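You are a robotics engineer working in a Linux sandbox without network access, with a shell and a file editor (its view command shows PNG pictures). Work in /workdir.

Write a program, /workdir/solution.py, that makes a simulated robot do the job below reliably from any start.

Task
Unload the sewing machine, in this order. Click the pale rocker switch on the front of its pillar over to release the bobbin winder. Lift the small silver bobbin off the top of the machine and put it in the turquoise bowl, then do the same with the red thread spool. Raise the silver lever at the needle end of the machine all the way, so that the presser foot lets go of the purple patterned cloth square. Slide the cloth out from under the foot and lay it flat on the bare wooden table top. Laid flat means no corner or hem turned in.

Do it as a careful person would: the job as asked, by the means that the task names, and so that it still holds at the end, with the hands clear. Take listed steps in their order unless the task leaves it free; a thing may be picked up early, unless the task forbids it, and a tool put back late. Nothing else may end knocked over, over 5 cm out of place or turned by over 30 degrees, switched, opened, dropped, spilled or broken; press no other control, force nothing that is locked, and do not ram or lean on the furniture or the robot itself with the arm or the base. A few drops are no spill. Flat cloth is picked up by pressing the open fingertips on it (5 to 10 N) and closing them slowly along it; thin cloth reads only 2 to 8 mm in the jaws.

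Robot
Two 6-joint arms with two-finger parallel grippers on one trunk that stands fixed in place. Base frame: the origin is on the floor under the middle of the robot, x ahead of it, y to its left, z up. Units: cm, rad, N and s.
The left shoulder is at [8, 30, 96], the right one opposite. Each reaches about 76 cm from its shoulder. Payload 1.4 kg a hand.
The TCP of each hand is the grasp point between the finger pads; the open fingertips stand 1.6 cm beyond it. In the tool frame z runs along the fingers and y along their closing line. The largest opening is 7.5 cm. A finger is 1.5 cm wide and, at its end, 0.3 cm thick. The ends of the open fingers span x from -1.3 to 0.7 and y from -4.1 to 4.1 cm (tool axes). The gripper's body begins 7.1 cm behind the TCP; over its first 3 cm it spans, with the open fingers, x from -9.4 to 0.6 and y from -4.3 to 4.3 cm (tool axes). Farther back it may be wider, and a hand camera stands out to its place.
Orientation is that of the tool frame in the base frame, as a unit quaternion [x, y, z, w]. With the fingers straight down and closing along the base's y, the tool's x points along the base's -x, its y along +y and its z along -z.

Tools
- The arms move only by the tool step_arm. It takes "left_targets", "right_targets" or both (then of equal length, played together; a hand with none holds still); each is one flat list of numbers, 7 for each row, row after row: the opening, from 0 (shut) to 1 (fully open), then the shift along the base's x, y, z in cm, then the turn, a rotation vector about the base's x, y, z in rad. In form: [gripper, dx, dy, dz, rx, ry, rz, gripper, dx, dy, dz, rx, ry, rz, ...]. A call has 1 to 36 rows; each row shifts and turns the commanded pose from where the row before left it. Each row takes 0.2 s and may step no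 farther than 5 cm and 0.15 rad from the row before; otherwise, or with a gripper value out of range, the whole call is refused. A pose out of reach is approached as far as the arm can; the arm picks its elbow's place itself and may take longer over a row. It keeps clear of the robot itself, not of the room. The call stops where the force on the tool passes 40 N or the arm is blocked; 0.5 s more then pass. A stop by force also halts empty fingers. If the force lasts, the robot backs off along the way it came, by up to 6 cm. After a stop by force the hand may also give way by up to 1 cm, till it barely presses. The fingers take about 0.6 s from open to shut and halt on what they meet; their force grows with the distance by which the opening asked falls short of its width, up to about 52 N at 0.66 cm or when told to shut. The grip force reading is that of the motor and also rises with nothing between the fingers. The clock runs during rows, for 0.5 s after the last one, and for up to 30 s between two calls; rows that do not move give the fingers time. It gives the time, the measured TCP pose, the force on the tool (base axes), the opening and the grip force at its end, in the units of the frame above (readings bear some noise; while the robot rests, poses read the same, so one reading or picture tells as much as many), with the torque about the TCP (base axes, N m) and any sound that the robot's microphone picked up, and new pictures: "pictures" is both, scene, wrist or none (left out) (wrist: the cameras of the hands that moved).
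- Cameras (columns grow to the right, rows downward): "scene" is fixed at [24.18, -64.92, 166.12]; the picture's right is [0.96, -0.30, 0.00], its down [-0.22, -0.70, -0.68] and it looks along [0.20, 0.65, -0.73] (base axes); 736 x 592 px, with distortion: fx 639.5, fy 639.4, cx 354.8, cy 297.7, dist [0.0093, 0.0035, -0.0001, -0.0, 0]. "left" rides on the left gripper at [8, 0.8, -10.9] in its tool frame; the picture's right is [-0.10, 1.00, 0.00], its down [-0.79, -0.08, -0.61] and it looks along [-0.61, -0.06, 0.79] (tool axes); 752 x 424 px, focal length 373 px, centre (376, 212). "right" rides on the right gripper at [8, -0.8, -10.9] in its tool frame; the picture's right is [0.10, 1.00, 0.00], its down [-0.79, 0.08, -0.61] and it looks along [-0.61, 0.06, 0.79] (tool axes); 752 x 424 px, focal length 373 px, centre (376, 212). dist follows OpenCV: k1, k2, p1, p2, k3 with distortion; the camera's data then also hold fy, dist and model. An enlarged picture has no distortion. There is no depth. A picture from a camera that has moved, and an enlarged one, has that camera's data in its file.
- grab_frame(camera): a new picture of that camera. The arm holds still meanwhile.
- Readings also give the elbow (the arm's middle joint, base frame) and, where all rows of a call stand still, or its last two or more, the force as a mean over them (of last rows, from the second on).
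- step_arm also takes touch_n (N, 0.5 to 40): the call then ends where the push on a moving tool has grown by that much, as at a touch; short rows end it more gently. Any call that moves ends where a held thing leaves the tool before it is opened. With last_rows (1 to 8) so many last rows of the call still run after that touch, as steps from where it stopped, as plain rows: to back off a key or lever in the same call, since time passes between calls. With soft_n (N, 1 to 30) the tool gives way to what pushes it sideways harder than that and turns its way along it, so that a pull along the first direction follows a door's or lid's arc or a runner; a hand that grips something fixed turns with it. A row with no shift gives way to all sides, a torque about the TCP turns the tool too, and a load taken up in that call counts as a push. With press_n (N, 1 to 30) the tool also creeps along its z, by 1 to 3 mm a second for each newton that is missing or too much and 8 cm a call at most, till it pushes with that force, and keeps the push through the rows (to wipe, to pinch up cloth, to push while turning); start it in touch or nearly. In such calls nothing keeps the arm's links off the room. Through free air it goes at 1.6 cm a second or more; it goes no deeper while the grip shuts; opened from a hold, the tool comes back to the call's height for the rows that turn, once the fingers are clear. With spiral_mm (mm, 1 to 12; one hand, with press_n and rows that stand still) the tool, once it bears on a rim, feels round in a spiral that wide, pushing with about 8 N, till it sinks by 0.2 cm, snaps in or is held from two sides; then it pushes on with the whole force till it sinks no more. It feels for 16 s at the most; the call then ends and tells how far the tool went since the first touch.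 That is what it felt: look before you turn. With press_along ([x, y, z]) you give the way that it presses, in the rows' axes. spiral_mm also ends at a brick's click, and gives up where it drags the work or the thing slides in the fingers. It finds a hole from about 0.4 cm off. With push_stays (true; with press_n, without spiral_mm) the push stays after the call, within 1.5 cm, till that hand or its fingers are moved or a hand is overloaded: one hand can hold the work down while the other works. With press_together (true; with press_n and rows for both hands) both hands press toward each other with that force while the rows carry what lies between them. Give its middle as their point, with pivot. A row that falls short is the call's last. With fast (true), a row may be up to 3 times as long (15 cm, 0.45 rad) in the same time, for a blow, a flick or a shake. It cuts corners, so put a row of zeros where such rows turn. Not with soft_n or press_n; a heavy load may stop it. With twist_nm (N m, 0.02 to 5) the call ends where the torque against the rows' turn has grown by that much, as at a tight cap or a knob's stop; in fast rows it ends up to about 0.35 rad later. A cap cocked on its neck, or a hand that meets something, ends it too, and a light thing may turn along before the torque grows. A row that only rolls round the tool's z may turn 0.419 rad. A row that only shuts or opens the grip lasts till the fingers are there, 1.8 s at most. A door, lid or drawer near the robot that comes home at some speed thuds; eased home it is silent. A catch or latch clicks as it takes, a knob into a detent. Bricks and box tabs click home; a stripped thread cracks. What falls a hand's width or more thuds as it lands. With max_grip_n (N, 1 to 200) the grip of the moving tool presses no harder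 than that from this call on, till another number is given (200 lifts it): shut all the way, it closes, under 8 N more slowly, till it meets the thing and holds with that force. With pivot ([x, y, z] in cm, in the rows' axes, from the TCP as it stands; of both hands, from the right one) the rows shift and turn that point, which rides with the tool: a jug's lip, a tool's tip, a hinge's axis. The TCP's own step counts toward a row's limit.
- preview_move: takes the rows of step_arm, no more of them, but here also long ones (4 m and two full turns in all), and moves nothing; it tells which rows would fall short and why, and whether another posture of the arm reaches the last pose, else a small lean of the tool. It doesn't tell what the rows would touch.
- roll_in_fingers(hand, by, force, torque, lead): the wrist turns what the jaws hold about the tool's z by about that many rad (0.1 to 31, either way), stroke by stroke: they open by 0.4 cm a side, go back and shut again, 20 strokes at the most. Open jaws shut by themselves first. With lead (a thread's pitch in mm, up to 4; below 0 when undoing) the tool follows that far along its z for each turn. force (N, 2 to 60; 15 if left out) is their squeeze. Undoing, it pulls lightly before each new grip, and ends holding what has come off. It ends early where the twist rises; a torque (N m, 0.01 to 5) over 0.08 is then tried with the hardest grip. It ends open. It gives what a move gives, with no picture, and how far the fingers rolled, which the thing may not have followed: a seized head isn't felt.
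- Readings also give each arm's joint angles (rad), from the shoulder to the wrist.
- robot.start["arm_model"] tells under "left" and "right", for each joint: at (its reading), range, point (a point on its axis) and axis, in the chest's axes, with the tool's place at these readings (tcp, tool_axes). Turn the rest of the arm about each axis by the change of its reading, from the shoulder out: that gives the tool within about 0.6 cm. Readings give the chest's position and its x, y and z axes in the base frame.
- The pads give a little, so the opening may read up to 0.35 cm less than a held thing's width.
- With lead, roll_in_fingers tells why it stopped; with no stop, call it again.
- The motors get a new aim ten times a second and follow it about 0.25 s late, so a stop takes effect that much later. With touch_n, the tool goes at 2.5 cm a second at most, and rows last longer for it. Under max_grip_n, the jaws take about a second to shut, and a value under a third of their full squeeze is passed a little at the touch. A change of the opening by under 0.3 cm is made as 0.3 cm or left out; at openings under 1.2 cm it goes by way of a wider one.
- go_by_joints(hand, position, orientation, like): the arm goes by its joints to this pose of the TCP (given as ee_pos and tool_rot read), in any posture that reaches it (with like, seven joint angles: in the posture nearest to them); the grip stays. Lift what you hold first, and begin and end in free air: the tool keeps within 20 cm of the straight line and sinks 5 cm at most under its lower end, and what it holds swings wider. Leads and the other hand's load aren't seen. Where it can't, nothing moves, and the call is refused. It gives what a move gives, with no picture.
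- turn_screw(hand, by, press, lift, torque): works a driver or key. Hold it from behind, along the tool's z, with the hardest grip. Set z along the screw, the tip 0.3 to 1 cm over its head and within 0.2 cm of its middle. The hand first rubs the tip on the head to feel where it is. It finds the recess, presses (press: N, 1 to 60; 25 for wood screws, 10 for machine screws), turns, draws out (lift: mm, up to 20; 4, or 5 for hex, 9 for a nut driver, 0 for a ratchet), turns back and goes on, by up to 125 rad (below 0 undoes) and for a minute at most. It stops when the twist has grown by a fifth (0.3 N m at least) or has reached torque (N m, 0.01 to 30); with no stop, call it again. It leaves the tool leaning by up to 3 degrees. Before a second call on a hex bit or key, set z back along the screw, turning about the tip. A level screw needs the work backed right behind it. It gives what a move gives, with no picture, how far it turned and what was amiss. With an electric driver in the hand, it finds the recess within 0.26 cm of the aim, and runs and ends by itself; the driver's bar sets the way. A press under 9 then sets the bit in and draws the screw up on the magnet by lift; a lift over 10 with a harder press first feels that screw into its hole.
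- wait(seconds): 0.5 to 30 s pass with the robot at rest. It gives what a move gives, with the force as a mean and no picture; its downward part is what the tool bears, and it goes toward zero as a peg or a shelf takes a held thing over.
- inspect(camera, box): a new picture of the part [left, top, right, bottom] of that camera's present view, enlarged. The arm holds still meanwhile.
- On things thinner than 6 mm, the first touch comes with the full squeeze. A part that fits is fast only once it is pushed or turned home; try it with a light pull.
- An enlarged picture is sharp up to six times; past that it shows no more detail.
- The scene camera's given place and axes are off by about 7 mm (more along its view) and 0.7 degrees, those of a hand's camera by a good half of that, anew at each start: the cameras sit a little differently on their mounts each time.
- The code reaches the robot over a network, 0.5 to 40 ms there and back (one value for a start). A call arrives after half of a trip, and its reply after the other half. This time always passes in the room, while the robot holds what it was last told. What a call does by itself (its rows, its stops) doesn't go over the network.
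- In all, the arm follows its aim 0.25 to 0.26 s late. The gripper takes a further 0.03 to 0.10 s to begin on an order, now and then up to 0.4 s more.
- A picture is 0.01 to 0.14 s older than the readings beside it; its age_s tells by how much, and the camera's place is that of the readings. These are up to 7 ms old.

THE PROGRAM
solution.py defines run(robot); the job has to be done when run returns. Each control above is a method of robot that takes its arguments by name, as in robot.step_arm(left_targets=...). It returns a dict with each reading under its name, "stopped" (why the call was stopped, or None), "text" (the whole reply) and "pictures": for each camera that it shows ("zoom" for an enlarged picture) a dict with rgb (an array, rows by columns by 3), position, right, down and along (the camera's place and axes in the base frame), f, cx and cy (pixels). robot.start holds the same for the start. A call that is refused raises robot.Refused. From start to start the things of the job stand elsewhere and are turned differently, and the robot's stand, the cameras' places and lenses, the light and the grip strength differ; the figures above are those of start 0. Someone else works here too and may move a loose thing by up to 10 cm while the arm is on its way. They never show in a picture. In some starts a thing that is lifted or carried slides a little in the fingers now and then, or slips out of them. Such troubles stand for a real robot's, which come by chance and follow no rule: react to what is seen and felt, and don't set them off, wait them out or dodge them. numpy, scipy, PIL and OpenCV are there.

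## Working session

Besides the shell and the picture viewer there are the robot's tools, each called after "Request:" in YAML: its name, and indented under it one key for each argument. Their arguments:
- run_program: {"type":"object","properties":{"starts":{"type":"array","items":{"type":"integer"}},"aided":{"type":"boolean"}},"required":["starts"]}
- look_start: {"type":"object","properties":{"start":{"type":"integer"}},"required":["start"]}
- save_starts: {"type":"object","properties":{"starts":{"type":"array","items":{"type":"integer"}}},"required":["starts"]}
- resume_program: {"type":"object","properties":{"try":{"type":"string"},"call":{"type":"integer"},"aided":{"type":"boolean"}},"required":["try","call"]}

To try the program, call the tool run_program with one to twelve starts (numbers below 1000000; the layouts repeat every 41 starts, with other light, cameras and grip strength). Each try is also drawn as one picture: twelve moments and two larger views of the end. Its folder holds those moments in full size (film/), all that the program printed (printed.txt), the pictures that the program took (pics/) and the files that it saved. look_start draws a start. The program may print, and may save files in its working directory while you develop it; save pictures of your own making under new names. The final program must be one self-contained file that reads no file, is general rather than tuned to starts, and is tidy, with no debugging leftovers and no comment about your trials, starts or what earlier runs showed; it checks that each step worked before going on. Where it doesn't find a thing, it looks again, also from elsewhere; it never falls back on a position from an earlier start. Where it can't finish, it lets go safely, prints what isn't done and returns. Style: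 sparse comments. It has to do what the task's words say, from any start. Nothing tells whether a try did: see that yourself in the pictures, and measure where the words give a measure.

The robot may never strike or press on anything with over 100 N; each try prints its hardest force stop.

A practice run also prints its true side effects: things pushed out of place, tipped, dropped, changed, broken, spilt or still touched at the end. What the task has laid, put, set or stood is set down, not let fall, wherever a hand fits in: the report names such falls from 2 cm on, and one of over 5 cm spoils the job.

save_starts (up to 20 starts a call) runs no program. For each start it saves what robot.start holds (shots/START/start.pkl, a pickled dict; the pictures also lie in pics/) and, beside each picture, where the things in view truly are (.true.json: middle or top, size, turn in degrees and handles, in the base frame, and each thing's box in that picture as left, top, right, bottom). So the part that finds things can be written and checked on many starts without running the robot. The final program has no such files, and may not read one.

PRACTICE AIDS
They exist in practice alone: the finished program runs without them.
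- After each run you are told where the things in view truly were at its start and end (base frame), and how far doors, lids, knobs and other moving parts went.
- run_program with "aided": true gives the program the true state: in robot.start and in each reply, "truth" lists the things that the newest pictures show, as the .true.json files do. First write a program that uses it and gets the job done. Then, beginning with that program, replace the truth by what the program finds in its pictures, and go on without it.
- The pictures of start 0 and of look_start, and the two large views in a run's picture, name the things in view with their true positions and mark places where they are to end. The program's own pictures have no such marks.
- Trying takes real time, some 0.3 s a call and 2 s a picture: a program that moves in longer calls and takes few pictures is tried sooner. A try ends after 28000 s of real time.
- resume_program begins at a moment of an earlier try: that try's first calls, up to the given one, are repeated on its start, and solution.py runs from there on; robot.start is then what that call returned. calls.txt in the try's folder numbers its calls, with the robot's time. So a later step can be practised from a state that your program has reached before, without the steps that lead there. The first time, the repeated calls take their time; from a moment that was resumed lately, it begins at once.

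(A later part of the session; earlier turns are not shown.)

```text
truly, parts that move: bobbin winder clutch turns from 0 (shut) to 16 (open) degrees: 16 at the start, -0 to 16 on the way, 0 at the end; presser foot lever turns from 0 (shut) to 50 (open) degrees: 50 at the start, -0 to 50 on the way, 0 at the end; iron heat dial turns from 0 (shut) to 270 (open) degrees: 0 at the start, 0 to 0 on the way, 0 at the end; stitch length knob turns from 0 (shut) to 180 (open) degrees: 0 at the start, 0 to 0 on the way, 0 at the end; presser foot slides from 0 (shut) to 12 (open) mm: 12 at the start, -0 to 12 on the way, 0 at the end; thread tension knob turns from 0 (shut) to 240 (open) degrees: 0 at the start, 0 to 0 on the way, 0 at the end; sewing machine flywheel turns from 0 (shut) to 360 (open) degrees: -0 at the start, -0 to -0 on the way, -0 at the end; thread drawer slides from 0 (shut) to 328 (open) mm: 0 at the start, 0 to 0 on the way, 0 at the end

start 179987: the program ran to its end; ended at 198 s after 128 calls; force stops 0; side effects: none; picture: runs/083_start179987/film.png
truly, at the start (base frame, cm): bobbin winder clutch middle [69.9, -15.0, 95.0], turned to 16.0 degrees (shut 0.0, open 16.0); bobbin middle [73.9, -13.1, 101.2], turned -135.0 degrees; turquoise bowl middle [54.1, -20.6, 78.5], turned 14.0 degrees; red thread spool middle [68.6, -7.8, 102.4], turned -135.0 degrees; presser foot lever middle [53.4, 9.1, 90.3], turned to 50.0 degrees (shut 0.0, open 50.0); unsewn pot holder middle [55.2, 3.2, 81.8], its own corners [[45.9, 3.6, 81.9], [54.7, -5.6, 81.8], [64.3, 2.8, 81.8], [55.5, 12.0, 81.8]], 100% lying open; mending table top [40.3, 21.9, 76.0], turned -45.0 degrees; iron heat dial middle [44.9, 35.7, 83.9], turned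 to 0.0 degrees (shut 0.0, open 270.0); iron middle [43.8, 36.8, 83.6], turned -45.0 degrees; presser foot middle [56.3, 5.4, 83.7], slid to 1.2 (shut 0.0, open 1.2); thread tension knob middle [52.8, 2.6, 94.5], turned to 0.0 degrees (shut 0.0, open 240.0); iron cord middle [32.4, 59.9, 80.9]; blue thread spool middle [70.7, -35.4, 78.2], turned -135.0 degrees; stitch length knob middle [69.4, -15.4, 89.0], turned to 0.0 degrees (shut 0.0, open 180.0); sewing machine middle [65.1, -4.2, 88.7], turned -45.0 degrees; thread drawer middle [69.6, -23.8, 62.8], slid to 0.0 (shut 0.0, open 32.8)
truly, at the end (base frame, cm): bobbin winder clutch middle [69.9, -15.0, 95.1], turned to 0.0 degrees (shut 0.0, open 16.0); bobbin middle [56.1, -19.9, 77.4], turned -74.0 degrees; turquoise bowl middle [54.4, -20.4, 78.5], turned 16.0 degrees; red thread spool middle [54.2, -20.6, 78.9], turned -135.0 degrees; presser foot lever middle [52.8, 9.7, 92.0], turned to 0.0 degrees (shut 0.0, open 50.0); unsewn pot holder middle [38.7, 15.6, 76.4], its own corners [[31.3, 20.4, 76.8], [33.7, 8.3, 76.3], [46.0, 10.5, 76.3], [43.5, 22.8, 76.3]], 100% lying open; mending table top [40.3, 21.9, 76.0], turned -45.0 degrees; iron heat dial middle [44.9, 35.7, 83.9], turned to 0.0 degrees (shut 0.0, open 270.0); iron middle [43.8, 36.8, 83.6], turned -45.0 degrees; iron cord middle [32.4, 59.9, 80.9]; creased tea towel middle [1.6, 47.9, 77.5], its own corners [[-20.4, 51.4, 77.5], [3.3, 27.7, 77.5], [21.7, 43.7, 77.5], [-2.0, 67.4, 77.5]], 100% lying open; table ironing board middle [1.4, 48.1, 76.7], turned -45.0 degrees; thread tension knob middle [52.8, 2.6, 94.5], turned to 0.0 degrees (shut 0.0, open 240.0)
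truly, parts that move: bobbin winder clutch turns from 0 (shut) to 16 (open) degrees: 16 at the start, -0 to 16 on the way, 0 at the end; presser foot lever turns from 0 (shut) to 50 (open) degrees: 50 at the start, -0 to 50 on the way, 0 at the end; iron heat dial turns from 0 (shut) to 270 (open) degrees: 0 at the start, 0 to 0 on the way, 0 at the end; presser foot slides from 0 (shut) to 12 (open) mm: 12 at the start, -0 to 12 on the way, 0 at the end; thread tension knob turns from 0 (shut) to 240 (open) degrees: 0 at the start, 0 to 0 on the way, 0 at the end; stitch length knob turns from 0 (shut) to 180 (open) degrees: 0 at the start, 0 to 0 on the way, 0 at the end; thread drawer slides from 0 (shut) to 328 (open) mm: 0 at the start, 0 to 0 on the way, 0 at the end; sewing machine flywheel turns from 0 (shut) to 360 (open) degrees: -0 at the start, -0 to -0 on the way, -0 at the end

start 753611: the program ran to its end; ended at 188 s after 123 calls; force stops 0; side effects: none; picture: runs/083_start753611/film.png
truly, at the start (base frame, cm): bobbin winder clutch middle [62.8, -15.0, 95.0], turned to 16.0 degrees (shut 0.0, open 16.0); bobbin middle [66.8, -13.1, 101.2], turned -135.0 degrees; turquoise bowl middle [54.9, -28.7, 78.5], turned 118.0 degrees; red thread spool middle [61.5, -7.8, 102.4], turned -135.0 degrees; presser foot lever middle [46.3, 9.1, 90.3], turned to 50.0 degrees (shut 0.0, open 50.0); unsewn pot holder middle [48.2, 3.2, 81.8], its own corners [[38.8, 3.6, 81.9], [47.7, -5.6, 81.8], [57.2, 2.8, 81.8], [48.4, 12.0, 81.8]], 100% lying open; mending table top [33.2, 21.9, 76.0], turned -45.0 degrees; iron heat dial middle [37.8, 35.7, 83.9], turned to 0.0 degrees (shut 0.0, open 270.0); iron middle [36.8, 36.8,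 83.6], turned -45.0 degrees; blue thread spool middle [63.6, -35.4, 78.2], turned -135.0 degrees; stitch length knob middle [62.4, -15.4, 89.0], turned to 0.0 degrees (shut 0.0, open 180.0); iron cord middle [25.3, 59.9, 80.9]; presser foot middle [49.2, 5.4, 83.7], slid to 1.2 (shut 0.0, open 1.2); thread tension knob middle [45.7, 2.6, 94.5], turned to 0.0 degrees (shut 0.0, open 240.0); sewing machine middle [58.0, -4.2, 88.7], turned -45.0 degrees; sewing machine flywheel middle [70.4, -16.6, 96.5], turned to -0.0 degrees (shut 0.0, open 360.0)
truly, at the end (base frame, cm): bobbin winder clutch middle [62.8, -15.0, 95.1], turned to 0.0 degrees (shut 0.0, open 16.0); bobbin middle [57.2, -28.7, 77.4], turned -85.0 degrees; turquoise bowl middle [55.2, -28.8, 78.5], turned 118.0 degrees; red thread spool middle [54.9, -29.3, 78.8], turned -131.0 degrees; presser foot lever middle [45.8, 9.7, 92.0], turned to 0.0 degrees (shut 0.0, open 50.0); unsewn pot holder middle [31.0, 15.2, 76.4], its own corners [[24.1, 20.8, 76.6], [25.5, 8.5, 76.3], [37.8, 9.5, 76.3], [36.5, 22.0, 76.3]], 100% lying open; mending table top [33.2, 21.9, 76.0], turned -45.0 degrees; iron heat dial middle [37.8, 35.7, 83.9], turned to 0.0 degrees (shut 0.0, open 270.0); iron middle [36.8, 36.8, 83.6], turned -45.0 degrees; iron plug middle [27.4, 67.0, 99.0], turned -45.0 degrees; iron cord middle [25.3, 59.9, 80.9]; thread tension knob middle [45.7, 2.6, 94.5], turned to 0.0 degrees (shut 0.0, open 240.0); presser foot middle [49.2, 5.4, 84.9], slid to 0.0 (shut 0.0, open 1.2)
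truly, parts that move: bobbin winder clutch turns from 0 (shut) to 16 (open) degrees: 16 at the start, -0 to 16 on the way, 0 at the end; presser foot lever turns from 0 (shut) to 50 (open) degrees: 50 at the start, -0 to 50 on the way, 0 at the end; iron heat dial turns from 0 (shut) to 270 (open) degrees: 0 at the start, 0 to 0 on the way, 0 at the end; stitch length knob turns from 0 (shut) to 180 (open) degrees: 0 at the start, 0 to 0 on the way, 0 at the end; presser foot slides from 0 (shut) to 12 (open) mm: 12 at the start, -0 to 12 on the way, 0 at the end; thread tension knob turns from 0 (shut) to 240 (open) degrees: 0 at the start, 0 to 0 on the way, 0 at the end; sewing machine flywheel turns from 0 (shut) to 360 (open) degrees: -0 at the start, -0 to -0 on the way, 0 at the end; thread drawer slides from 0 (shut) to 328 (open) mm: 0 at the start, 0 to 0 on the way, 0 at the end

start 78548: the program ran to its end; ended at 178 s after 125 calls; force stops 0; side effects: none; picture: runs/083_start78548/film.png
truly, at the start (base frame, cm): bobbin winder clutch middle [69.9, -22.1, 95.0], turned to 16.0 degrees (shut 0.0, open 16.0); bobbin middle [73.9, -20.2, 101.2], turned -135.0 degrees; turquoise bowl middle [53.0, -27.4, 78.5], turned 42.0 degrees; red thread spool middle [68.6, -14.8, 102.4], turned -135.0 degrees; presser foot lever middle [53.4, 2.1, 90.3], turned to 50.0 degrees (shut 0.0, open 50.0); unsewn pot holder middle [55.2, -3.8, 81.8], its own corners [[45.9, -3.5, 81.9], [54.7, -12.7, 81.8], [64.3, -4.3, 81.8], [55.5, 5.0, 81.8]], 100% lying open; mending table top [40.3, 14.8, 76.0], turned -45.0 degrees; iron heat dial middle [44.9, 28.6, 83.9], turned to 0.0 degrees (shut 0.0, open 270.0); iron middle [43.8, 29.7,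 83.6], turned -45.0 degrees; iron cord middle [32.4, 52.8, 80.9]; thread tension knob middle [52.8, -4.5, 94.5], turned to 0.0 degrees (shut 0.0, open 240.0); stitch length knob middle [69.4, -22.5, 89.0], turned to 0.0 degrees (shut 0.0, open 180.0); sewing machine middle [65.1, -11.3, 88.7], turned -45.0 degrees; creased tea towel middle [1.6, 40.8, 77.5], its own corners [[-20.4, 44.4, 77.5], [3.3, 20.7, 77.5], [21.7, 36.6, 77.5], [-2.0, 60.4, 77.5]], 100% lying open; presser foot middle [56.3, -1.7, 83.7], slid to 1.2 (shut 0.0, open 1.2); table ironing board middle [1.4, 41.0, 76.7], turned -45.0 degrees
truly, at the end (base frame, cm): bobbin winder clutch middle [69.9, -22.1, 95.1], turned to 0.0 degrees (shut 0.0, open 16.0); bobbin middle [54.8, -27.1, 77.4], turned -85.0 degrees; turquoise bowl middle [53.0, -27.4, 78.5], turned 42.0 degrees; red thread spool middle [52.5, -27.9, 78.8], turned -128.0 degrees; presser foot lever middle [52.8, 2.6, 92.0], turned to 0.0 degrees (shut 0.0, open 50.0); unsewn pot holder middle [38.0, 7.9, 76.4], its own corners [[30.2, 11.9, 76.8], [34.0, 0.1, 76.3], [45.9, 3.8, 76.3], [42.0, 15.7, 76.3]], 100% lying open; mending table top [40.3, 14.8, 76.0], turned -45.0 degrees; iron plug middle [34.5, 60.0, 99.0], turned -45.0 degrees; iron heat dial middle [44.9, 28.6, 83.9], turned to 0.0 degrees (shut 0.0, open 270.0); iron cord middle [32.4, 52.8, 80.9]; iron middle [43.8, 29.7, 83.6], turned -45.0 degrees; creased tea towel middle [1.6, 40.8, 77.5], its own corners [[-20.4, 44.4, 77.5], [3.3, 20.7, 77.5], [21.7, 36.6, 77.5], [-2.0, 60.4, 77.5]], 100% lying open; table ironing board middle [1.4, 41.0, 76.7], turned -45.0 degrees
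truly, parts that move: bobbin winder clutch turns from 0 (shut) to 16 (open) degrees: 16 at the start, -0 to 16 on the way, 0 at the end; presser foot lever turns from 0 (shut) to 50 (open) degrees: 50 at the start, -0 to 50 on the way, 0 at the end; iron heat dial turns from 0 (shut) to 270 (open) degrees: 0 at the start, 0 to 0 on the way, 0 at the end; thread tension knob turns from 0 (shut) to 240 (open) degrees: 0 at the start, 0 to 0 on the way, 0 at the end; stitch length knob turns from 0 (shut) to 180 (open) degrees: 0 at the start, 0 to 0 on the way, 0 at the end; presser foot slides from 0 (shut) to 12 (open) mm: 12 at the start, -0 to 12 on the way, 0 at the end; sewing machine flywheel turns from 0 (shut) to 360 (open) degrees: -0 at the start, -0 to -0 on the way, 0 at the end; sewing machine crank turns from 0 (shut) to 360 (open) degrees: -0 at the start, -0 to -0 on the way, 0 at the end

start 403851: the program ran to its end; ended at 202 s after 139 calls; force stops 0; side effects: none; picture: runs/083_start403851/film.png
truly, at the start (base frame, cm): bobbin winder clutch middle [76.9, -22.1, 95.0], turned to 16.0 degrees (shut 0.0, open 16.0); bobbin middle [81.0, -20.2, 101.2], turned -135.0 degrees; turquoise bowl middle [62.4, -30.5, 78.5], turned 69.0 degrees; red thread spool middle [75.7, -14.8, 102.4], turned -135.0 degrees; presser foot lever middle [60.4, 2.1, 90.3], turned to 50.0 degrees (shut 0.0, open 50.0); unsewn pot holder middle [62.3, -3.8, 81.8], its own corners [[52.9, -3.5, 81.9], [61.8, -12.7, 81.8], [71.4, -4.3, 81.8], [62.5, 5.0, 81.8]], 100% lying open; mending table top [47.4, 14.8, 76.0], turned -45.0 degrees; iron heat dial middle [52.0, 28.6, 83.9], turned to 0.0 degrees (shut 0.0, open 270.0); iron middle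 [50.9, 29.7, 83.6], turned -45.0 degrees; iron cord middle [39.4, 52.8, 80.9]; thread tension knob middle [59.9, -4.5, 94.5], turned to 0.0 degrees (shut 0.0, open 240.0); creased tea towel middle [8.7, 40.8, 77.5], its own corners [[-13.3, 44.4, 77.5], [10.4, 20.7, 77.5], [28.8, 36.6, 77.5], [5.0, 60.4, 77.5]], 100% lying open; table ironing board middle [8.5, 41.0, 76.7], turned -45.0 degrees; presser foot middle [63.4, -1.7, 83.7], slid to 1.2 (shut 0.0, open 1.2); stitch length knob middle [76.5, -22.5, 89.0], turned to 0.0 degrees (shut 0.0, open 180.0); sewing machine middle [72.1, -11.3, 88.7], turned -45.0 degrees
truly, at the end (base frame, cm): bobbin winder clutch middle [76.9, -22.1, 95.1], turned to 0.0 degrees (shut 0.0, open 16.0); bobbin middle [64.4, -30.3, 77.4], turned -86.0 degrees; turquoise bowl middle [62.4, -30.5, 78.5], turned 69.0 degrees; red thread spool middle [62.0, -30.7, 78.8], turned -141.0 degrees; presser foot lever middle [59.9, 2.6, 92.0], turned to 0.0 degrees (shut 0.0, open 50.0); unsewn pot holder middle [45.2, 7.8, 76.4], its own corners [[37.5, 11.9, 76.5], [41.0, 0.1, 76.3], [53.0, 3.5, 76.3], [49.3, 15.6, 76.3]], 100% lying open; mending table top [47.4, 14.8, 76.0], turned -45.0 degrees; iron plug middle [41.6, 60.0, 99.0], turned -45.0 degrees; iron cord middle [39.4, 52.8, 80.9]; creased tea towel middle [8.7, 40.8, 77.5], its own corners [[-13.3, 44.4, 77.5], [10.4, 20.7, 77.5], [28.8, 36.6, 77.5], [5.0, 60.4, 77.5]], 100% lying open; iron heat dial middle [52.0, 28.6, 83.9], turned to 0.0 degrees (shut 0.0, open 270.0); table ironing board middle [8.5, 41.0, 76.7], turned -45.0 degrees; iron middle [50.9, 29.7, 83.6], turned -45.0 degrees
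truly, parts that move: bobbin winder clutch turns from 0 (shut) to 16 (open) degrees: 16 at the start, -0 to 16 on the way, 0 at the end; presser foot lever turns from 0 (shut) to 50 (open) degrees: 50 at the start, -0 to 50 on the way, 0 at the end; iron heat dial turns from 0 (shut) to 270 (open) degrees: 0 at the start, 0 to 0 on the way, 0 at the end; thread tension knob turns from 0 (shut) to 240 (open) degrees: 0 at the start, 0 to 0 on the way, 0 at the end; presser foot slides from 0 (shut) to 12 (open) mm: 12 at the start, 0 to 12 on the way, 0 at the end; stitch length knob turns from 0 (shut) to 180 (open) degrees: 0 at the start, 0 to 0 on the way, 0 at the end; sewing machine flywheel turns from 0 (shut) to 360 (open) degrees: -0 at the start, -0 to -0 on the way, -0 at the end; sewing machine crank turns from 0 (shut) to 360 (open) degrees: -0 at the start, -0 to -0 on the way, -0 at the end

start 179423: the program ran to its end; ended at 189 s after 128 calls; force stops 0; side effects: none; picture: runs/083_start179423/film.png
truly, at the start (base frame, cm): bobbin winder clutch middle [69.9, -15.0, 95.0], turned to 16.0 degrees (shut 0.0, open 16.0); bobbin middle [73.9, -13.1, 101.2], turned -135.0 degrees; turquoise bowl middle [59.3, -26.2, 78.5], turned -69.0 degrees; red thread spool middle [68.6, -7.8, 102.4], turned -135.0 degrees; presser foot lever middle [53.4, 9.1, 90.3], turned to 50.0 degrees (shut 0.0, open 50.0); unsewn pot holder middle [55.2, 3.2, 81.8], its own corners [[45.9, 3.6, 81.9], [54.7, -5.6, 81.8], [64.3, 2.8, 81.8], [55.5, 12.0, 81.8]], 100% lying open; mending table top [40.3, 21.9, 76.0], turned -45.0 degrees; iron heat dial middle [44.9, 35.7, 83.9], turned to 0.0 degrees (shut 0.0, open 270.0); iron middle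 [43.8, 36.8, 83.6], turned -45.0 degrees; presser foot middle [56.3, 5.4, 83.7], slid to 1.2 (shut 0.0, open 1.2); thread tension knob middle [52.8, 2.6, 94.5], turned to 0.0 degrees (shut 0.0, open 240.0); iron cord middle [32.4, 59.9, 80.9]; blue thread spool middle [70.7, -35.4, 78.2], turned -135.0 degrees; stitch length knob middle [69.4, -15.4, 89.0], turned to 0.0 degrees (shut 0.0, open 180.0); sewing machine middle [65.1, -4.2, 88.7], turned -45.0 degrees; thread drawer middle [69.6, -23.8, 62.8], slid to 0.0 (shut 0.0, open 32.8)
truly, at the end (base frame, cm): bobbin winder clutch middle [69.9, -15.0, 95.1], turned to 0.0 degrees (shut 0.0, open 16.0); bobbin middle [61.4, -26.1, 77.4], turned -85.0 degrees; turquoise bowl middle [59.5, -26.2, 78.5], turned -69.0 degrees; red thread spool middle [59.4, -26.3, 78.9], turned -143.0 degrees; presser foot lever middle [52.8, 9.7, 92.0], turned to 0.0 degrees (shut 0.0, open 50.0); unsewn pot holder middle [38.7, 15.7, 76.4], its own corners [[31.0, 20.3, 76.4], [33.9, 8.4, 76.3], [46.2, 10.9, 76.3], [43.2, 23.2, 76.3]], 100% lying open; mending table top [40.3, 21.9, 76.0], turned -45.0 degrees; iron heat dial middle [44.9, 35.7, 83.9], turned to 0.0 degrees (shut 0.0, open 270.0); iron middle [43.8, 36.8, 83.6], turned -45.0 degrees; iron cord middle [32.4, 59.9, 80.9]; creased tea towel middle [1.6, 47.9, 77.5], its own corners [[-20.4, 51.4, 77.5], [3.3, 27.7, 77.5], [21.7, 43.7, 77.5], [-2.0, 67.4, 77.5]], 100% lying open; table ironing board middle [1.4, 48.1, 76.7], turned -45.0 degrees; thread tension knob middle [52.8, 2.6, 94.5], turned to 0.0 degrees (shut 0.0, open 240.0)
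truly, parts that move: bobbin winder clutch turns from 0 (shut) to 16 (open) degrees: 16 at the start, -0 to 16 on the way, 0 at the end; presser foot lever turns from 0 (shut) to 50 (open) degrees: 50 at the start, -0 to 50 on the way, 0 at the end; iron heat dial turns from 0 (shut) to 270 (open) degrees: 0 at the start, 0 to 0 on the way, 0 at the end; presser foot slides from 0 (shut) to 12 (open) mm: 12 at the start, -0 to 12 on the way, 0 at the end; thread tension knob turns from 0 (shut) to 240 (open) degrees: 0 at the start, 0 to 0 on the way, 0 at the end; stitch length knob turns from 0 (shut) to 180 (open) degrees: 0 at the start, 0 to 0 on the way, 0 at the end; thread drawer slides from 0 (shut) to 328 (open) mm: 0 at the start, 0 to 0 on the way, 0 at the end; sewing machine flywheel turns from 0 (shut) to 360 (open) degrees: -0 at the start, -0 to -0 on the way, -0 at the end
```

```bash
cd /workdir; md5sum solution.py dev/final_e.py; for d in runs/083_*; do cat $d/printed.txt; done; python3 - <<'E'
import glob
for d in sorted(glob.glob('runs/083*')):
    L=[l.split() for l in open(d+'/calls.txt')]
    t=[float(l[1]) for l in L]
    print(d[14:].ljust(7),' '.join('g' if l[3]!='step_arm' else '%.1f'%(b-a) for l,a,b in list(zip(L[1:],t,t[1:]))[18:42]))
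E
cd dev; python3 t61.py 083
```

```text
23f009e940c2e03a20aba1fb94b1e490  solution.py
23f009e940c2e03a20aba1fb94b1e490  dev/final_e.py
179423  3.9 g 1.7 1.1 1.2 g 1.2 g 1.7 1.7 1.7 1.4 1.9 g 1.6 1.2 1.1 1.2 g 1.6 g 1.2 g 2.0
179987  3.9 g 1.7 1.1 g 1.7 1.7 1.4 1.9 g 1.6 1.1 g 1.4 g 1.3 1.2 1.2 g 2.1 1.7 1.7 1.8 3.1
190529  3.9 g 1.6 g 1.6 1.7 1.4 1.9 g 1.7 g 1.4 1.1 1.1 g 1.3 1.1 1.1 1.1 1.1 g 1.2 g 2.0
403851  4.0 g 1.7 1.1 1.2 g 1.7 1.8 1.7 1.8 1.3 2.2 g 1.6 1.2 g 1.5 1.2 1.1 g 1.3 1.1 g 1.2
461571  3.9 g 1.7 g 1.6 1.8 1.3 2.2 g 1.6 g 1.4 1.2 g 1.3 1.1 1.1 1.1 g 2.1 1.7 1.7 1.8 3.1
474388  4.0 g 1.6 g 1.8 1.8 1.7 1.3 2.0 g 1.6 g 1.6 g 1.3 g 2.1 1.7 1.7 1.8 3.3 g 1.9 g
612162  3.9 g 1.6 g 1.7 1.7 1.7 1.4 1.9 g 1.7 1.1 g 1.5 1.1 g 1.3 g 2.0 1.8 1.7 1.7 3.3 g
710282  3.9 g 1.7 1.1 1.2 g 1.3 g 1.7 1.7 1.8 1.3 1.9 g 1.7 1.1 1.2 g 1.4 g 1.2 g 2.0 1.8
716945  4.0 g 1.7 g 1.7 1.7 1.8 1.3 2.0 g 1.7 1.1 g 1.6 1.1 1.2 g 1.3 1.1 g 2.0 1.7 1.8 1.7
753611  3.9 g 1.6 1.2 g 1.9 1.7 1.7 1.4 1.9 g 1.6 g 1.7 g 1.3 g 2.0 1.8 1.7 1.7 3.4 g 1.9
78548   3.8 g 1.7 g 1.6 1.7 1.4 1.9 g 1.6 1.1 g 1.7 1.1 1.1 g 1.2 g 2.3 1.7 1.7 1.7 3.3 g
888983  4.3 g 1.5 g 1.7 1.8 1.3 1.9 g 1.6 g 1.6 1.1 g 1.3 1.1 g 1.9 1.7 1.8 1.7 3.4 1.1 g
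179423 q0.60 quad 0.940 bulge 1.097 [12.6 11.9 12.8 12.4] gap to machine 3.2
179987 q0.64 quad 0.924 bulge 1.104 [12.1 12.3 12.  12.8] gap to machine 3.0
190529 q0.64 quad 0.904 bulge 1.102 [12.2 11.8 12.6 12.1] gap to machine 3.4
403851 q0.62 quad 0.924 bulge 1.114 [12.1 12.5 12.  12.6] gap to machine 3.1
461571 q0.63 quad 0.915 bulge 1.107 [11.9 12.4 12.  12.7] gap to machine 3.1
474388 q0.62 quad 0.918 bulge 1.105 [12.  12.5 12.3 12.3] gap to machine 3.3
612162 q0.62 quad 0.913 bulge 1.091 [12.2 12.3 12.1 12.4] gap to machine 3.3
710282 q0.61 quad 0.929 bulge 1.096 [12.  12.9 12.1 12.4] gap to machine 3.0
716945 q0.67 quad 0.935 bulge 1.104 [12.4 12.2 12.4 12.5] gap to machine 2.9
753611 q0.64 quad 0.941 bulge 1.096 [12.5 12.3 12.5 12.4] gap to machine 3.1
78548 q0.64 quad 0.910 bulge 1.112 [11.9 12.3 11.9 12.8] gap to machine 3.4
888983 q0.52 quad 0.959 bulge 1.125 [12.5 12.7 12.5 12.4] gap to machine 2.3
```

View /workdir/view/a.png

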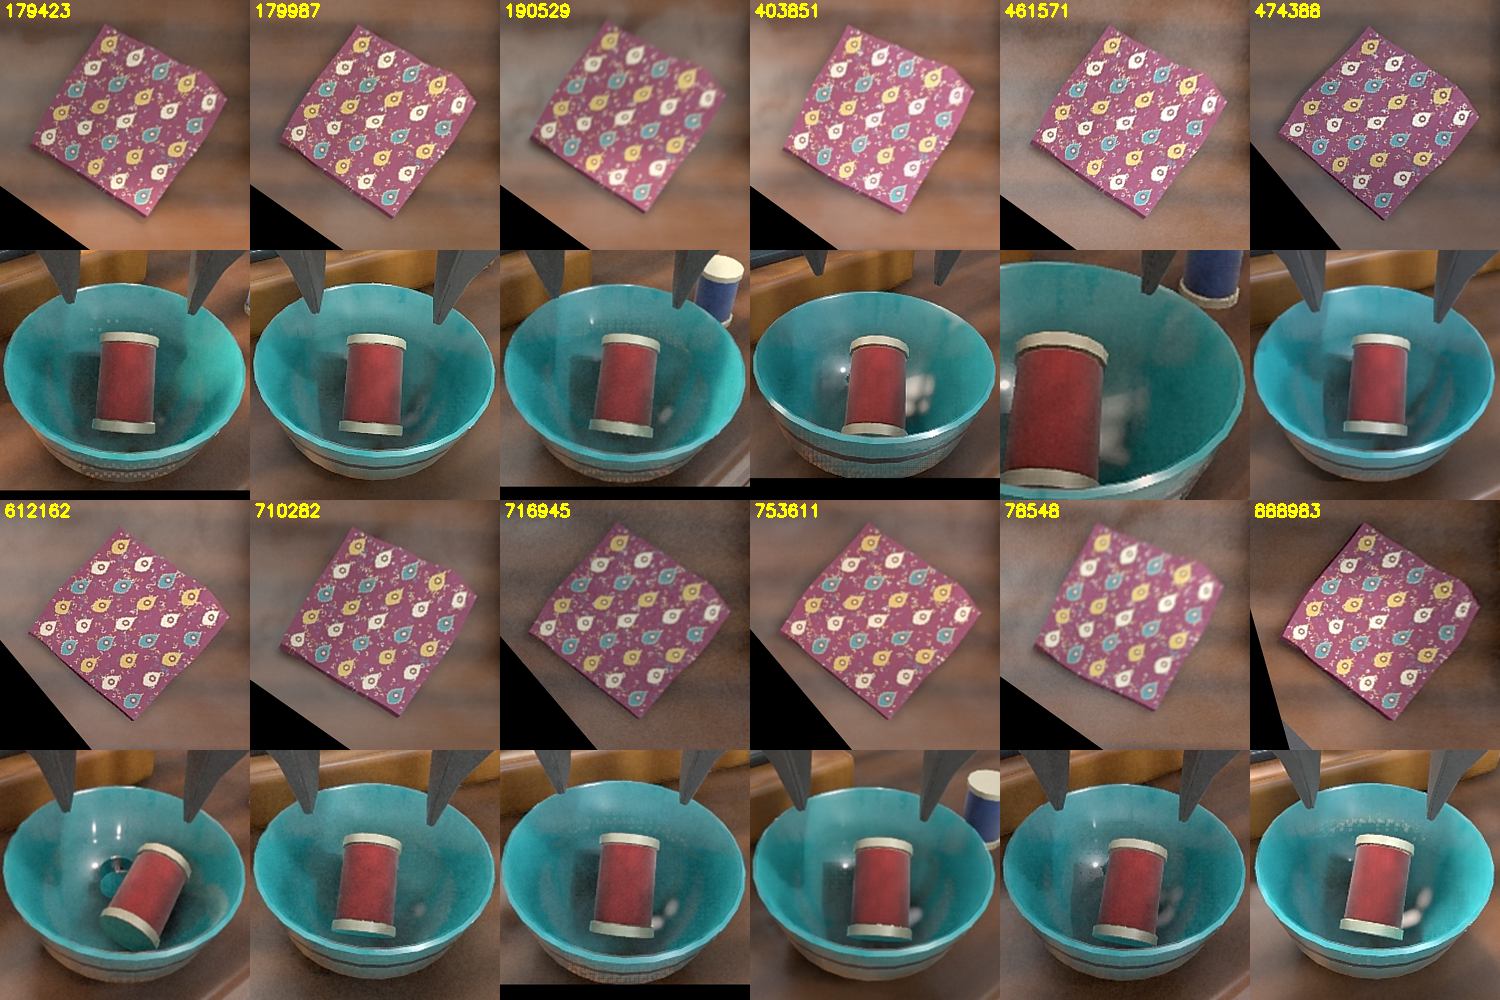

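```bash
cd /workdir; ls runs/083_start710282/pics | grep png | sed 's/.png//' | tr '\n' ' '; python3 - <<'E'
import cv2,numpy as np,glob
fs=sorted(glob.glob('runs/083_start710282/pics/*_left.png'))[3:]
ims=[]
for f in fs:
    im=cv2.imread(f); im=(255*(im/255.)**0.8).astype(np.uint8); im=cv2.resize(im,(450,254))[::-1,::-1].copy()
    cv2.putText(im,f[-12:-4],(5,20),0,0.6,(0,255,255),2); ims.append(im)
while len(ims)%3: ims.append(ims[0]*0)
cv2.imwrite('view/b.png',np.concatenate([np.concatenate(ims[i:i+3],1) for i in range(0,len(ims),3)]))
L=[l.split() for l in open('runs/083_start710282/calls.txt')]
t=[float(l[1]) for l in L]
print(); print(' '.join('g' if l[3]!='step_arm' else '%.1f'%(b-a) for l,a,b in list(zip(L[1:],t,t[1:]))[90:]))
E
```

```text
000_left 000_right 000_scene 005_right 007_right 008_scene 012_right 014_right 015_right 018_right 020_right 023_right 025_right 030_right 032_right 040_right 044_right 047_right 049_right 059_right 062_right 064_right 068_right 070_right 074_right 078_right 081_right 088_right 091_right 093_right 096_right 100_right 102_right 104_right 118_right 123_left 125_left 129_left 131_left 133_left 135_left 140_left 150_left 152_left 155_left 173_left 
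1.8 1.3 1.6 1.7 1.7 1.8 g 7.9 0.9 1.1 g 1.3 g 3.1 1.1 g 1.5 g 1.7 g 3.1 g 1.5 1.1 1.2 g 1.2 1.7 4.1 1.7 6.0 3.1 1.8 g 3.1 g 1.5 1.1 g 1.3 1.7 5.1 1.8 2.5 2.2 2.1 2.2 1.7 8.3 1.8 1.1 3.1 2.0 g 2.4
```

View /workdir/view/b.png

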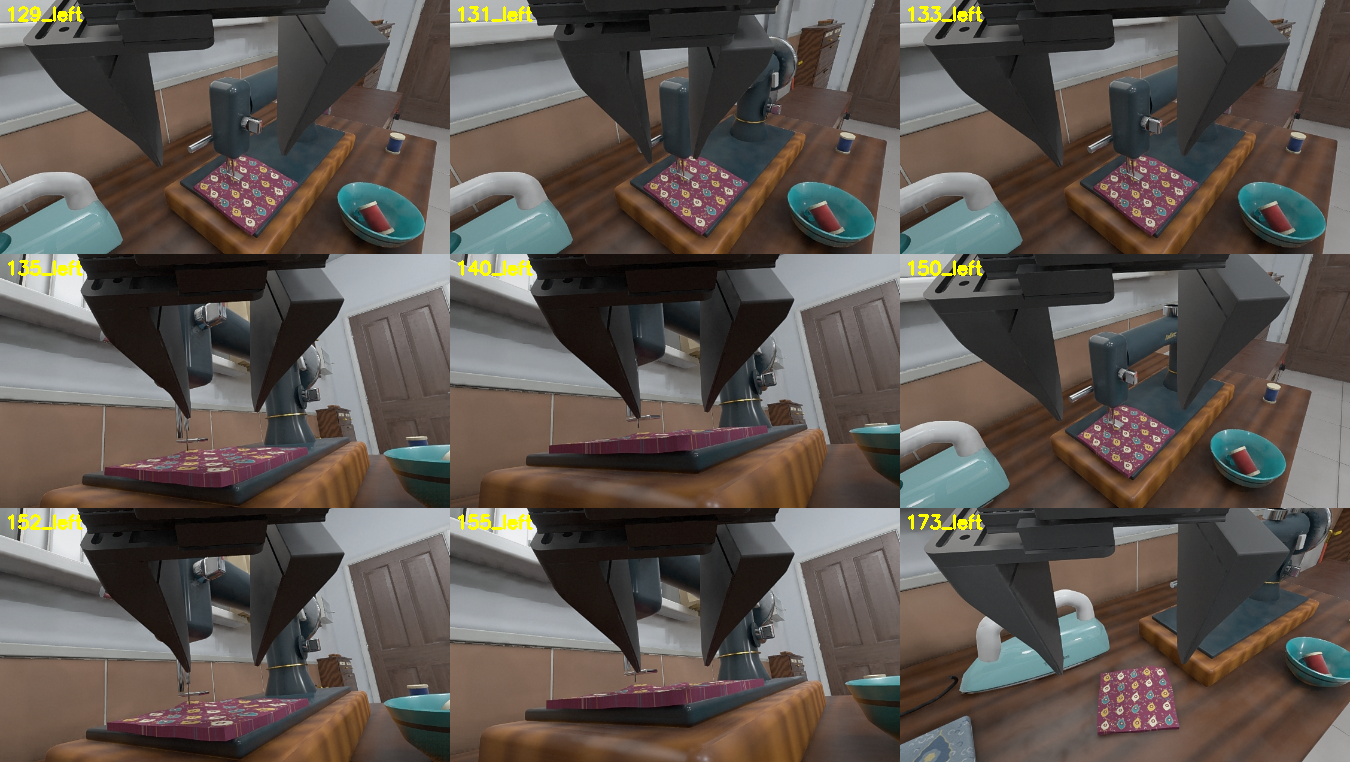

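```bash
cd /workdir; for s in 95317 272843 318029 436711 529903 584227 647351 702139 768457 836093 914771 972263; do ls -d runs/*_start$s 2>/dev/null; done; echo checked; grep -n "DEV\|dlog\|pickle\|open(\|truth" solution.py; grep -n "#" solution.py
```

```text
checked
46:# ---------------------------------------------------------------- geometry
152:# ------------------------------------------------------------------ shapes
228:# ------------------------------------------------------------------ seeing
230:# How a stuff differs from what lies behind it, in lightness, blueness and redness.
582:# ------------------------------------------------------------------ moving
932:# ----------------------------------------------------------------- the job
1102:            self.on_top.add(thing.name)  # it may have dropped back on its pin
```

Request:
run_program:
  starts: [95317,272843,318029,436711,529903,584227,647351,702139,768457,836093,914771,972263]

```text
start 95317: the program ran to its end; ended at 190 s after 125 calls; force stops 0; side effects: none; picture: runs/084_start95317/film.png
truly, at the start (base frame, cm): bobbin winder clutch middle [69.9, -22.1, 95.0], turned to 16.0 degrees (shut 0.0, open 16.0); bobbin middle [73.9, -20.2, 101.2], turned -135.0 degrees; turquoise bowl middle [53.0, -27.4, 78.5], turned 42.0 degrees; red thread spool middle [68.6, -14.8, 102.4], turned -135.0 degrees; presser foot lever middle [53.4, 2.1, 90.3], turned to 50.0 degrees (shut 0.0, open 50.0); unsewn pot holder middle [55.2, -3.8, 81.8], its own corners [[45.9, -3.5, 81.9], [54.7, -12.7, 81.8], [64.3, -4.3, 81.8], [55.5, 5.0, 81.8]], 100% lying open; mending table top [40.3, 14.8, 76.0], turned -45.0 degrees; iron heat dial middle [44.9, 28.6, 83.9], turned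 to 0.0 degrees (shut 0.0, open 270.0); iron middle [43.8, 29.7, 83.6], turned -45.0 degrees; iron cord middle [32.4, 52.8, 80.9]; thread tension knob middle [52.8, -4.5, 94.5], turned to 0.0 degrees (shut 0.0, open 240.0); stitch length knob middle [69.4, -22.5, 89.0], turned to 0.0 degrees (shut 0.0, open 180.0); sewing machine middle [65.1, -11.3, 88.7], turned -45.0 degrees; table ironing board middle [1.4, 41.0, 76.7], turned -45.0 degrees; presser foot middle [56.3, -1.7, 83.7], slid to 1.2 (shut 0.0, open 1.2); blue thread spool middle [70.7, -42.4, 78.2], turned -135.0 degrees
truly, at the end (base frame, cm): bobbin winder clutch middle [69.9, -22.1, 95.1], turned to 0.0 degrees (shut 0.0, open 16.0); bobbin middle [55.1, -27.4, 77.4], turned -84.0 degrees; turquoise bowl middle [53.2, -27.5, 78.5], turned 40.0 degrees; red thread spool middle [52.7, -27.9, 78.8], turned -135.0 degrees; presser foot lever middle [52.8, 2.6, 92.0], turned to 0.0 degrees (shut 0.0, open 50.0); unsewn pot holder middle [38.4, 8.3, 76.4], its own corners [[31.3, 13.8, 76.7], [33.0, 1.5, 76.3], [45.3, 2.7, 76.3], [43.7, 15.2, 76.3]], 100% lying open; mending table top [40.3, 14.8, 76.0], turned -45.0 degrees; iron heat dial middle [44.9, 28.6, 83.9], turned to 0.0 degrees (shut 0.0, open 270.0); iron cord middle [32.4, 52.8, 80.9]; iron middle [43.8, 29.7, 83.6], turned -45.0 degrees; creased tea towel middle [1.6, 40.8, 77.5], its own corners [[-20.4, 44.4, 77.5], [3.3, 20.7, 77.5], [21.7, 36.6, 77.5], [-2.0, 60.4, 77.5]], 100% lying open; table ironing board middle [1.4, 41.0, 76.7], turned -45.0 degrees
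truly, parts that move: bobbin winder clutch turns from 0 (shut) to 16 (open) degrees: 16 at the start, -0 to 16 on the way, 0 at the end; presser foot lever turns from 0 (shut) to 50 (open) degrees: 50 at the start, -0 to 50 on the way, 0 at the end; iron heat dial turns from 0 (shut) to 270 (open) degrees: 0 at the start, 0 to 0 on the way, 0 at the end; thread tension knob turns from 0 (shut) to 240 (open) degrees: 0 at the start, 0 to 0 on the way, 0 at the end; stitch length knob turns from 0 (shut) to 180 (open) degrees: 0 at the start, 0 to 0 on the way, 0 at the end; presser foot slides from 0 (shut) to 12 (open) mm: 12 at the start, 0 to 12 on the way, 0 at the end; sewing machine flywheel turns from 0 (shut) to 360 (open) degrees: -0 at the start, -0 to -0 on the way, 0 at the end; sewing machine crank turns from 0 (shut) to 360 (open) degrees: -0 at the start, -0 to -0 on the way, 0 at the end

start 272843: the program ran to its end; ended at 177 s after 128 calls; force stops 0; side effects: none; picture: runs/084_start272843/film.png
truly, at the start (base frame, cm): bobbin winder clutch middle [62.8, -15.0, 95.0], turned to 16.0 degrees (shut 0.0, open 16.0); bobbin middle [66.8, -13.1, 101.2], turned -135.0 degrees; turquoise bowl middle [43.6, -18.2, 78.5], turned -100.0 degrees; red thread spool middle [61.5, -7.8, 102.4], turned -135.0 degrees; presser foot lever middle [46.3, 9.1, 90.3], turned to 50.0 degrees (shut 0.0, open 50.0); unsewn pot holder middle [48.2, 3.2, 81.8], its own corners [[38.8, 3.6, 81.9], [47.7, -5.6, 81.8], [57.2, 2.8, 81.8], [48.4, 12.0, 81.8]], 100% lying open; mending table top [33.2, 21.9, 76.0], turned -45.0 degrees; iron heat dial middle [37.8, 35.7, 83.9], turned to 0.0 degrees (shut 0.0, open 270.0); iron middle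 [36.8, 36.8, 83.6], turned -45.0 degrees; blue thread spool middle [63.6, -35.4, 78.2], turned -135.0 degrees; presser foot middle [49.2, 5.4, 83.7], slid to 1.2 (shut 0.0, open 1.2); iron cord middle [25.3, 59.9, 80.9]; thread tension knob middle [45.7, 2.6, 94.5], turned to 0.0 degrees (shut 0.0, open 240.0); sewing machine middle [58.0, -4.2, 88.7], turned -45.0 degrees; sewing machine flywheel middle [70.4, -16.6, 96.5], turned to -0.0 degrees (shut 0.0, open 360.0); thread drawer middle [62.5, -23.8, 62.8], slid to 0.0 (shut 0.0, open 32.8)
truly, at the end (base frame, cm): bobbin winder clutch middle [62.8, -15.0, 95.1], turned to 0.0 degrees (shut 0.0, open 16.0); bobbin middle [45.5, -17.0, 77.4], turned -79.0 degrees; turquoise bowl middle [43.8, -18.0, 78.5], turned -96.0 degrees; red thread spool middle [43.8, -19.1, 78.1], turned -101.0 degrees; presser foot lever middle [45.8, 9.7, 92.0], turned to 0.0 degrees (shut 0.0, open 50.0); unsewn pot holder middle [31.8, 16.6, 76.4], its own corners [[23.8, 21.3, 76.6], [26.9, 9.6, 76.3], [39.3, 11.6, 76.3], [36.0, 23.9, 76.3]], 100% lying open; mending table top [33.2, 21.9, 76.0], turned -45.0 degrees; iron heat dial middle [37.8, 35.7, 83.9], turned to 0.0 degrees (shut 0.0, open 270.0); iron middle [36.8, 36.8, 83.6], turned -45.0 degrees; iron cord middle [25.3, 59.9, 80.9]; thread tension knob middle [45.7, 2.6, 94.5], turned to 0.0 degrees (shut 0.0, open 240.0); presser foot middle [49.2, 5.4, 84.9], slid to 0.0 (shut 0.0, open 1.2)
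truly, parts that move: bobbin winder clutch turns from 0 (shut) to 16 (open) degrees: 16 at the start, -0 to 16 on the way, 0 at the end; presser foot lever turns from 0 (shut) to 50 (open) degrees: 50 at the start, -0 to 50 on the way, 0 at the end; iron heat dial turns from 0 (shut) to 270 (open) degrees: 0 at the start, 0 to 0 on the way, 0 at the end; presser foot slides from 0 (shut) to 12 (open) mm: 12 at the start, 0 to 12 on the way, 0 at the end; thread tension knob turns from 0 (shut) to 240 (open) degrees: 0 at the start, 0 to 0 on the way, 0 at the end; sewing machine flywheel turns from 0 (shut) to 360 (open) degrees: -0 at the start, -0 to -0 on the way, -0 at the end; thread drawer slides from 0 (shut) to 328 (open) mm: 0 at the start, 0 to 0 on the way, 0 at the end; sewing machine crank turns from 0 (shut) to 360 (open) degrees: -0 at the start, -0 to -0 on the way, -0 at the end

start 318029: the program ran to its end; ended at 192 s after 134 calls; force stops 0; side effects: none; picture: runs/084_start318029/film.png
truly, at the start (base frame, cm): bobbin winder clutch middle [69.9, -22.1, 95.0], turned to 16.0 degrees (shut 0.0, open 16.0); bobbin middle [73.9, -20.2, 101.2], turned -135.0 degrees; turquoise bowl middle [53.0, -27.4, 78.5], turned 42.0 degrees; red thread spool middle [68.6, -14.8, 102.4], turned -135.0 degrees; presser foot lever middle [53.4, 2.1, 90.3], turned to 50.0 degrees (shut 0.0, open 50.0); unsewn pot holder middle [55.2, -3.8, 81.8], its own corners [[45.9, -3.5, 81.9], [54.7, -12.7, 81.8], [64.3, -4.3, 81.8], [55.5, 5.0, 81.8]], 100% lying open; mending table top [40.3, 14.8, 76.0], turned -45.0 degrees; iron heat dial middle [44.9, 28.6, 83.9], turned to 0.0 degrees (shut 0.0, open 270.0); iron middle [43.8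, 29.7, 83.6], turned -45.0 degrees; iron cord middle [32.4, 52.8, 80.9]; thread tension knob middle [52.8, -4.5, 94.5], turned to 0.0 degrees (shut 0.0, open 240.0); stitch length knob middle [69.4, -22.5, 89.0], turned to 0.0 degrees (shut 0.0, open 180.0); iron plug middle [34.5, 60.0, 99.0], turned -45.0 degrees; sewing machine middle [65.1, -11.3, 88.7], turned -45.0 degrees; creased tea towel middle [1.6, 40.8, 77.5], its own corners [[-20.4, 44.4, 77.5], [3.3, 20.7, 77.5], [21.7, 36.6, 77.5], [-2.0, 60.4, 77.5]], 100% lying open; presser foot middle [56.3, -1.7, 83.7], slid to 1.2 (shut 0.0, open 1.2)
truly, at the end (base frame, cm): bobbin winder clutch middle [69.9, -22.1, 95.1], turned to 0.0 degrees (shut 0.0, open 16.0); bobbin middle [55.1, -27.1, 77.4], turned -78.0 degrees; turquoise bowl middle [53.2, -27.4, 78.5], turned 41.0 degrees; red thread spool middle [52.9, -27.5, 78.9], turned -149.0 degrees; presser foot lever middle [52.8, 2.6, 92.0], turned to 0.0 degrees (shut 0.0, open 50.0); unsewn pot holder middle [38.2, 8.0, 76.4], its own corners [[30.3, 11.8, 76.8], [34.4, 0.2, 76.3], [46.2, 4.2, 76.3], [42.1, 15.8, 76.3]], 100% lying open; mending table top [40.3, 14.8, 76.0], turned -45.0 degrees; iron plug middle [34.5, 60.0, 99.0], turned -45.0 degrees; iron heat dial middle [44.9, 28.6, 83.9], turned to 0.0 degrees (shut 0.0, open 270.0); iron cord middle [32.4, 52.8, 80.9]; iron middle [43.8, 29.7, 83.6], turned -45.0 degrees; creased tea towel middle [1.6, 40.8, 77.5], its own corners [[-20.4, 44.4, 77.5], [3.3, 20.7, 77.5], [21.7, 36.6, 77.5], [-2.0, 60.4, 77.5]], 100% lying open; table ironing board middle [1.4, 41.0, 76.7], turned -45.0 degrees
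truly, parts that move: bobbin winder clutch turns from 0 (shut) to 16 (open) degrees: 16 at the start, -0 to 16 on the way, 0 at the end; presser foot lever turns from 0 (shut) to 50 (open) degrees: 50 at the start, -0 to 50 on the way, 0 at the end; iron heat dial turns from 0 (shut) to 270 (open) degrees: 0 at the start, 0 to 0 on the way, 0 at the end; thread tension knob turns from 0 (shut) to 240 (open) degrees: 0 at the start, 0 to 0 on the way, 0 at the end; stitch length knob turns from 0 (shut) to 180 (open) degrees: 0 at the start, 0 to 0 on the way, 0 at the end; presser foot slides from 0 (shut) to 12 (open) mm: 12 at the start, 0 to 12 on the way, 0 at the end; sewing machine flywheel turns from 0 (shut) to 360 (open) degrees: -0 at the start, -0 to -0 on the way, 0 at the end; sewing machine crank turns from 0 (shut) to 360 (open) degrees: -0 at the start, -0 to -0 on the way, 0 at the end

start 436711: the program ran to its end; ended at 276 s after 170 calls; force stops 0; side effects: none; picture: runs/084_start436711/film.png
truly, at the start (base frame, cm): bobbin winder clutch middle [69.9, -15.0, 95.0], turned to 16.0 degrees (shut 0.0, open 16.0); bobbin middle [73.9, -13.1, 101.2], turned -135.0 degrees; turquoise bowl middle [57.1, -23.5, 78.5], turned -48.0 degrees; red thread spool middle [68.6, -7.8, 102.4], turned -135.0 degrees; presser foot lever middle [53.4, 9.1, 90.3], turned to 50.0 degrees (shut 0.0, open 50.0); unsewn pot holder middle [55.2, 3.2, 81.8], its own corners [[45.9, 3.6, 81.9], [54.7, -5.6, 81.8], [64.3, 2.8, 81.8], [55.5, 12.0, 81.8]], 100% lying open; mending table top [40.3, 21.9, 76.0], turned -45.0 degrees; iron heat dial middle [44.9, 35.7, 83.9], turned to 0.0 degrees (shut 0.0, open 270.0); iron middle [43.8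, 36.8, 83.6], turned -45.0 degrees; presser foot middle [56.3, 5.4, 83.7], slid to 1.2 (shut 0.0, open 1.2); thread tension knob middle [52.8, 2.6, 94.5], turned to 0.0 degrees (shut 0.0, open 240.0); iron cord middle [32.4, 59.9, 80.9]; blue thread spool middle [70.7, -35.4, 78.2], turned -135.0 degrees; stitch length knob middle [69.4, -15.4, 89.0], turned to 0.0 degrees (shut 0.0, open 180.0); sewing machine middle [65.1, -4.2, 88.7], turned -45.0 degrees; thread drawer middle [69.6, -23.8, 62.8], slid to 0.0 (shut 0.0, open 32.8)
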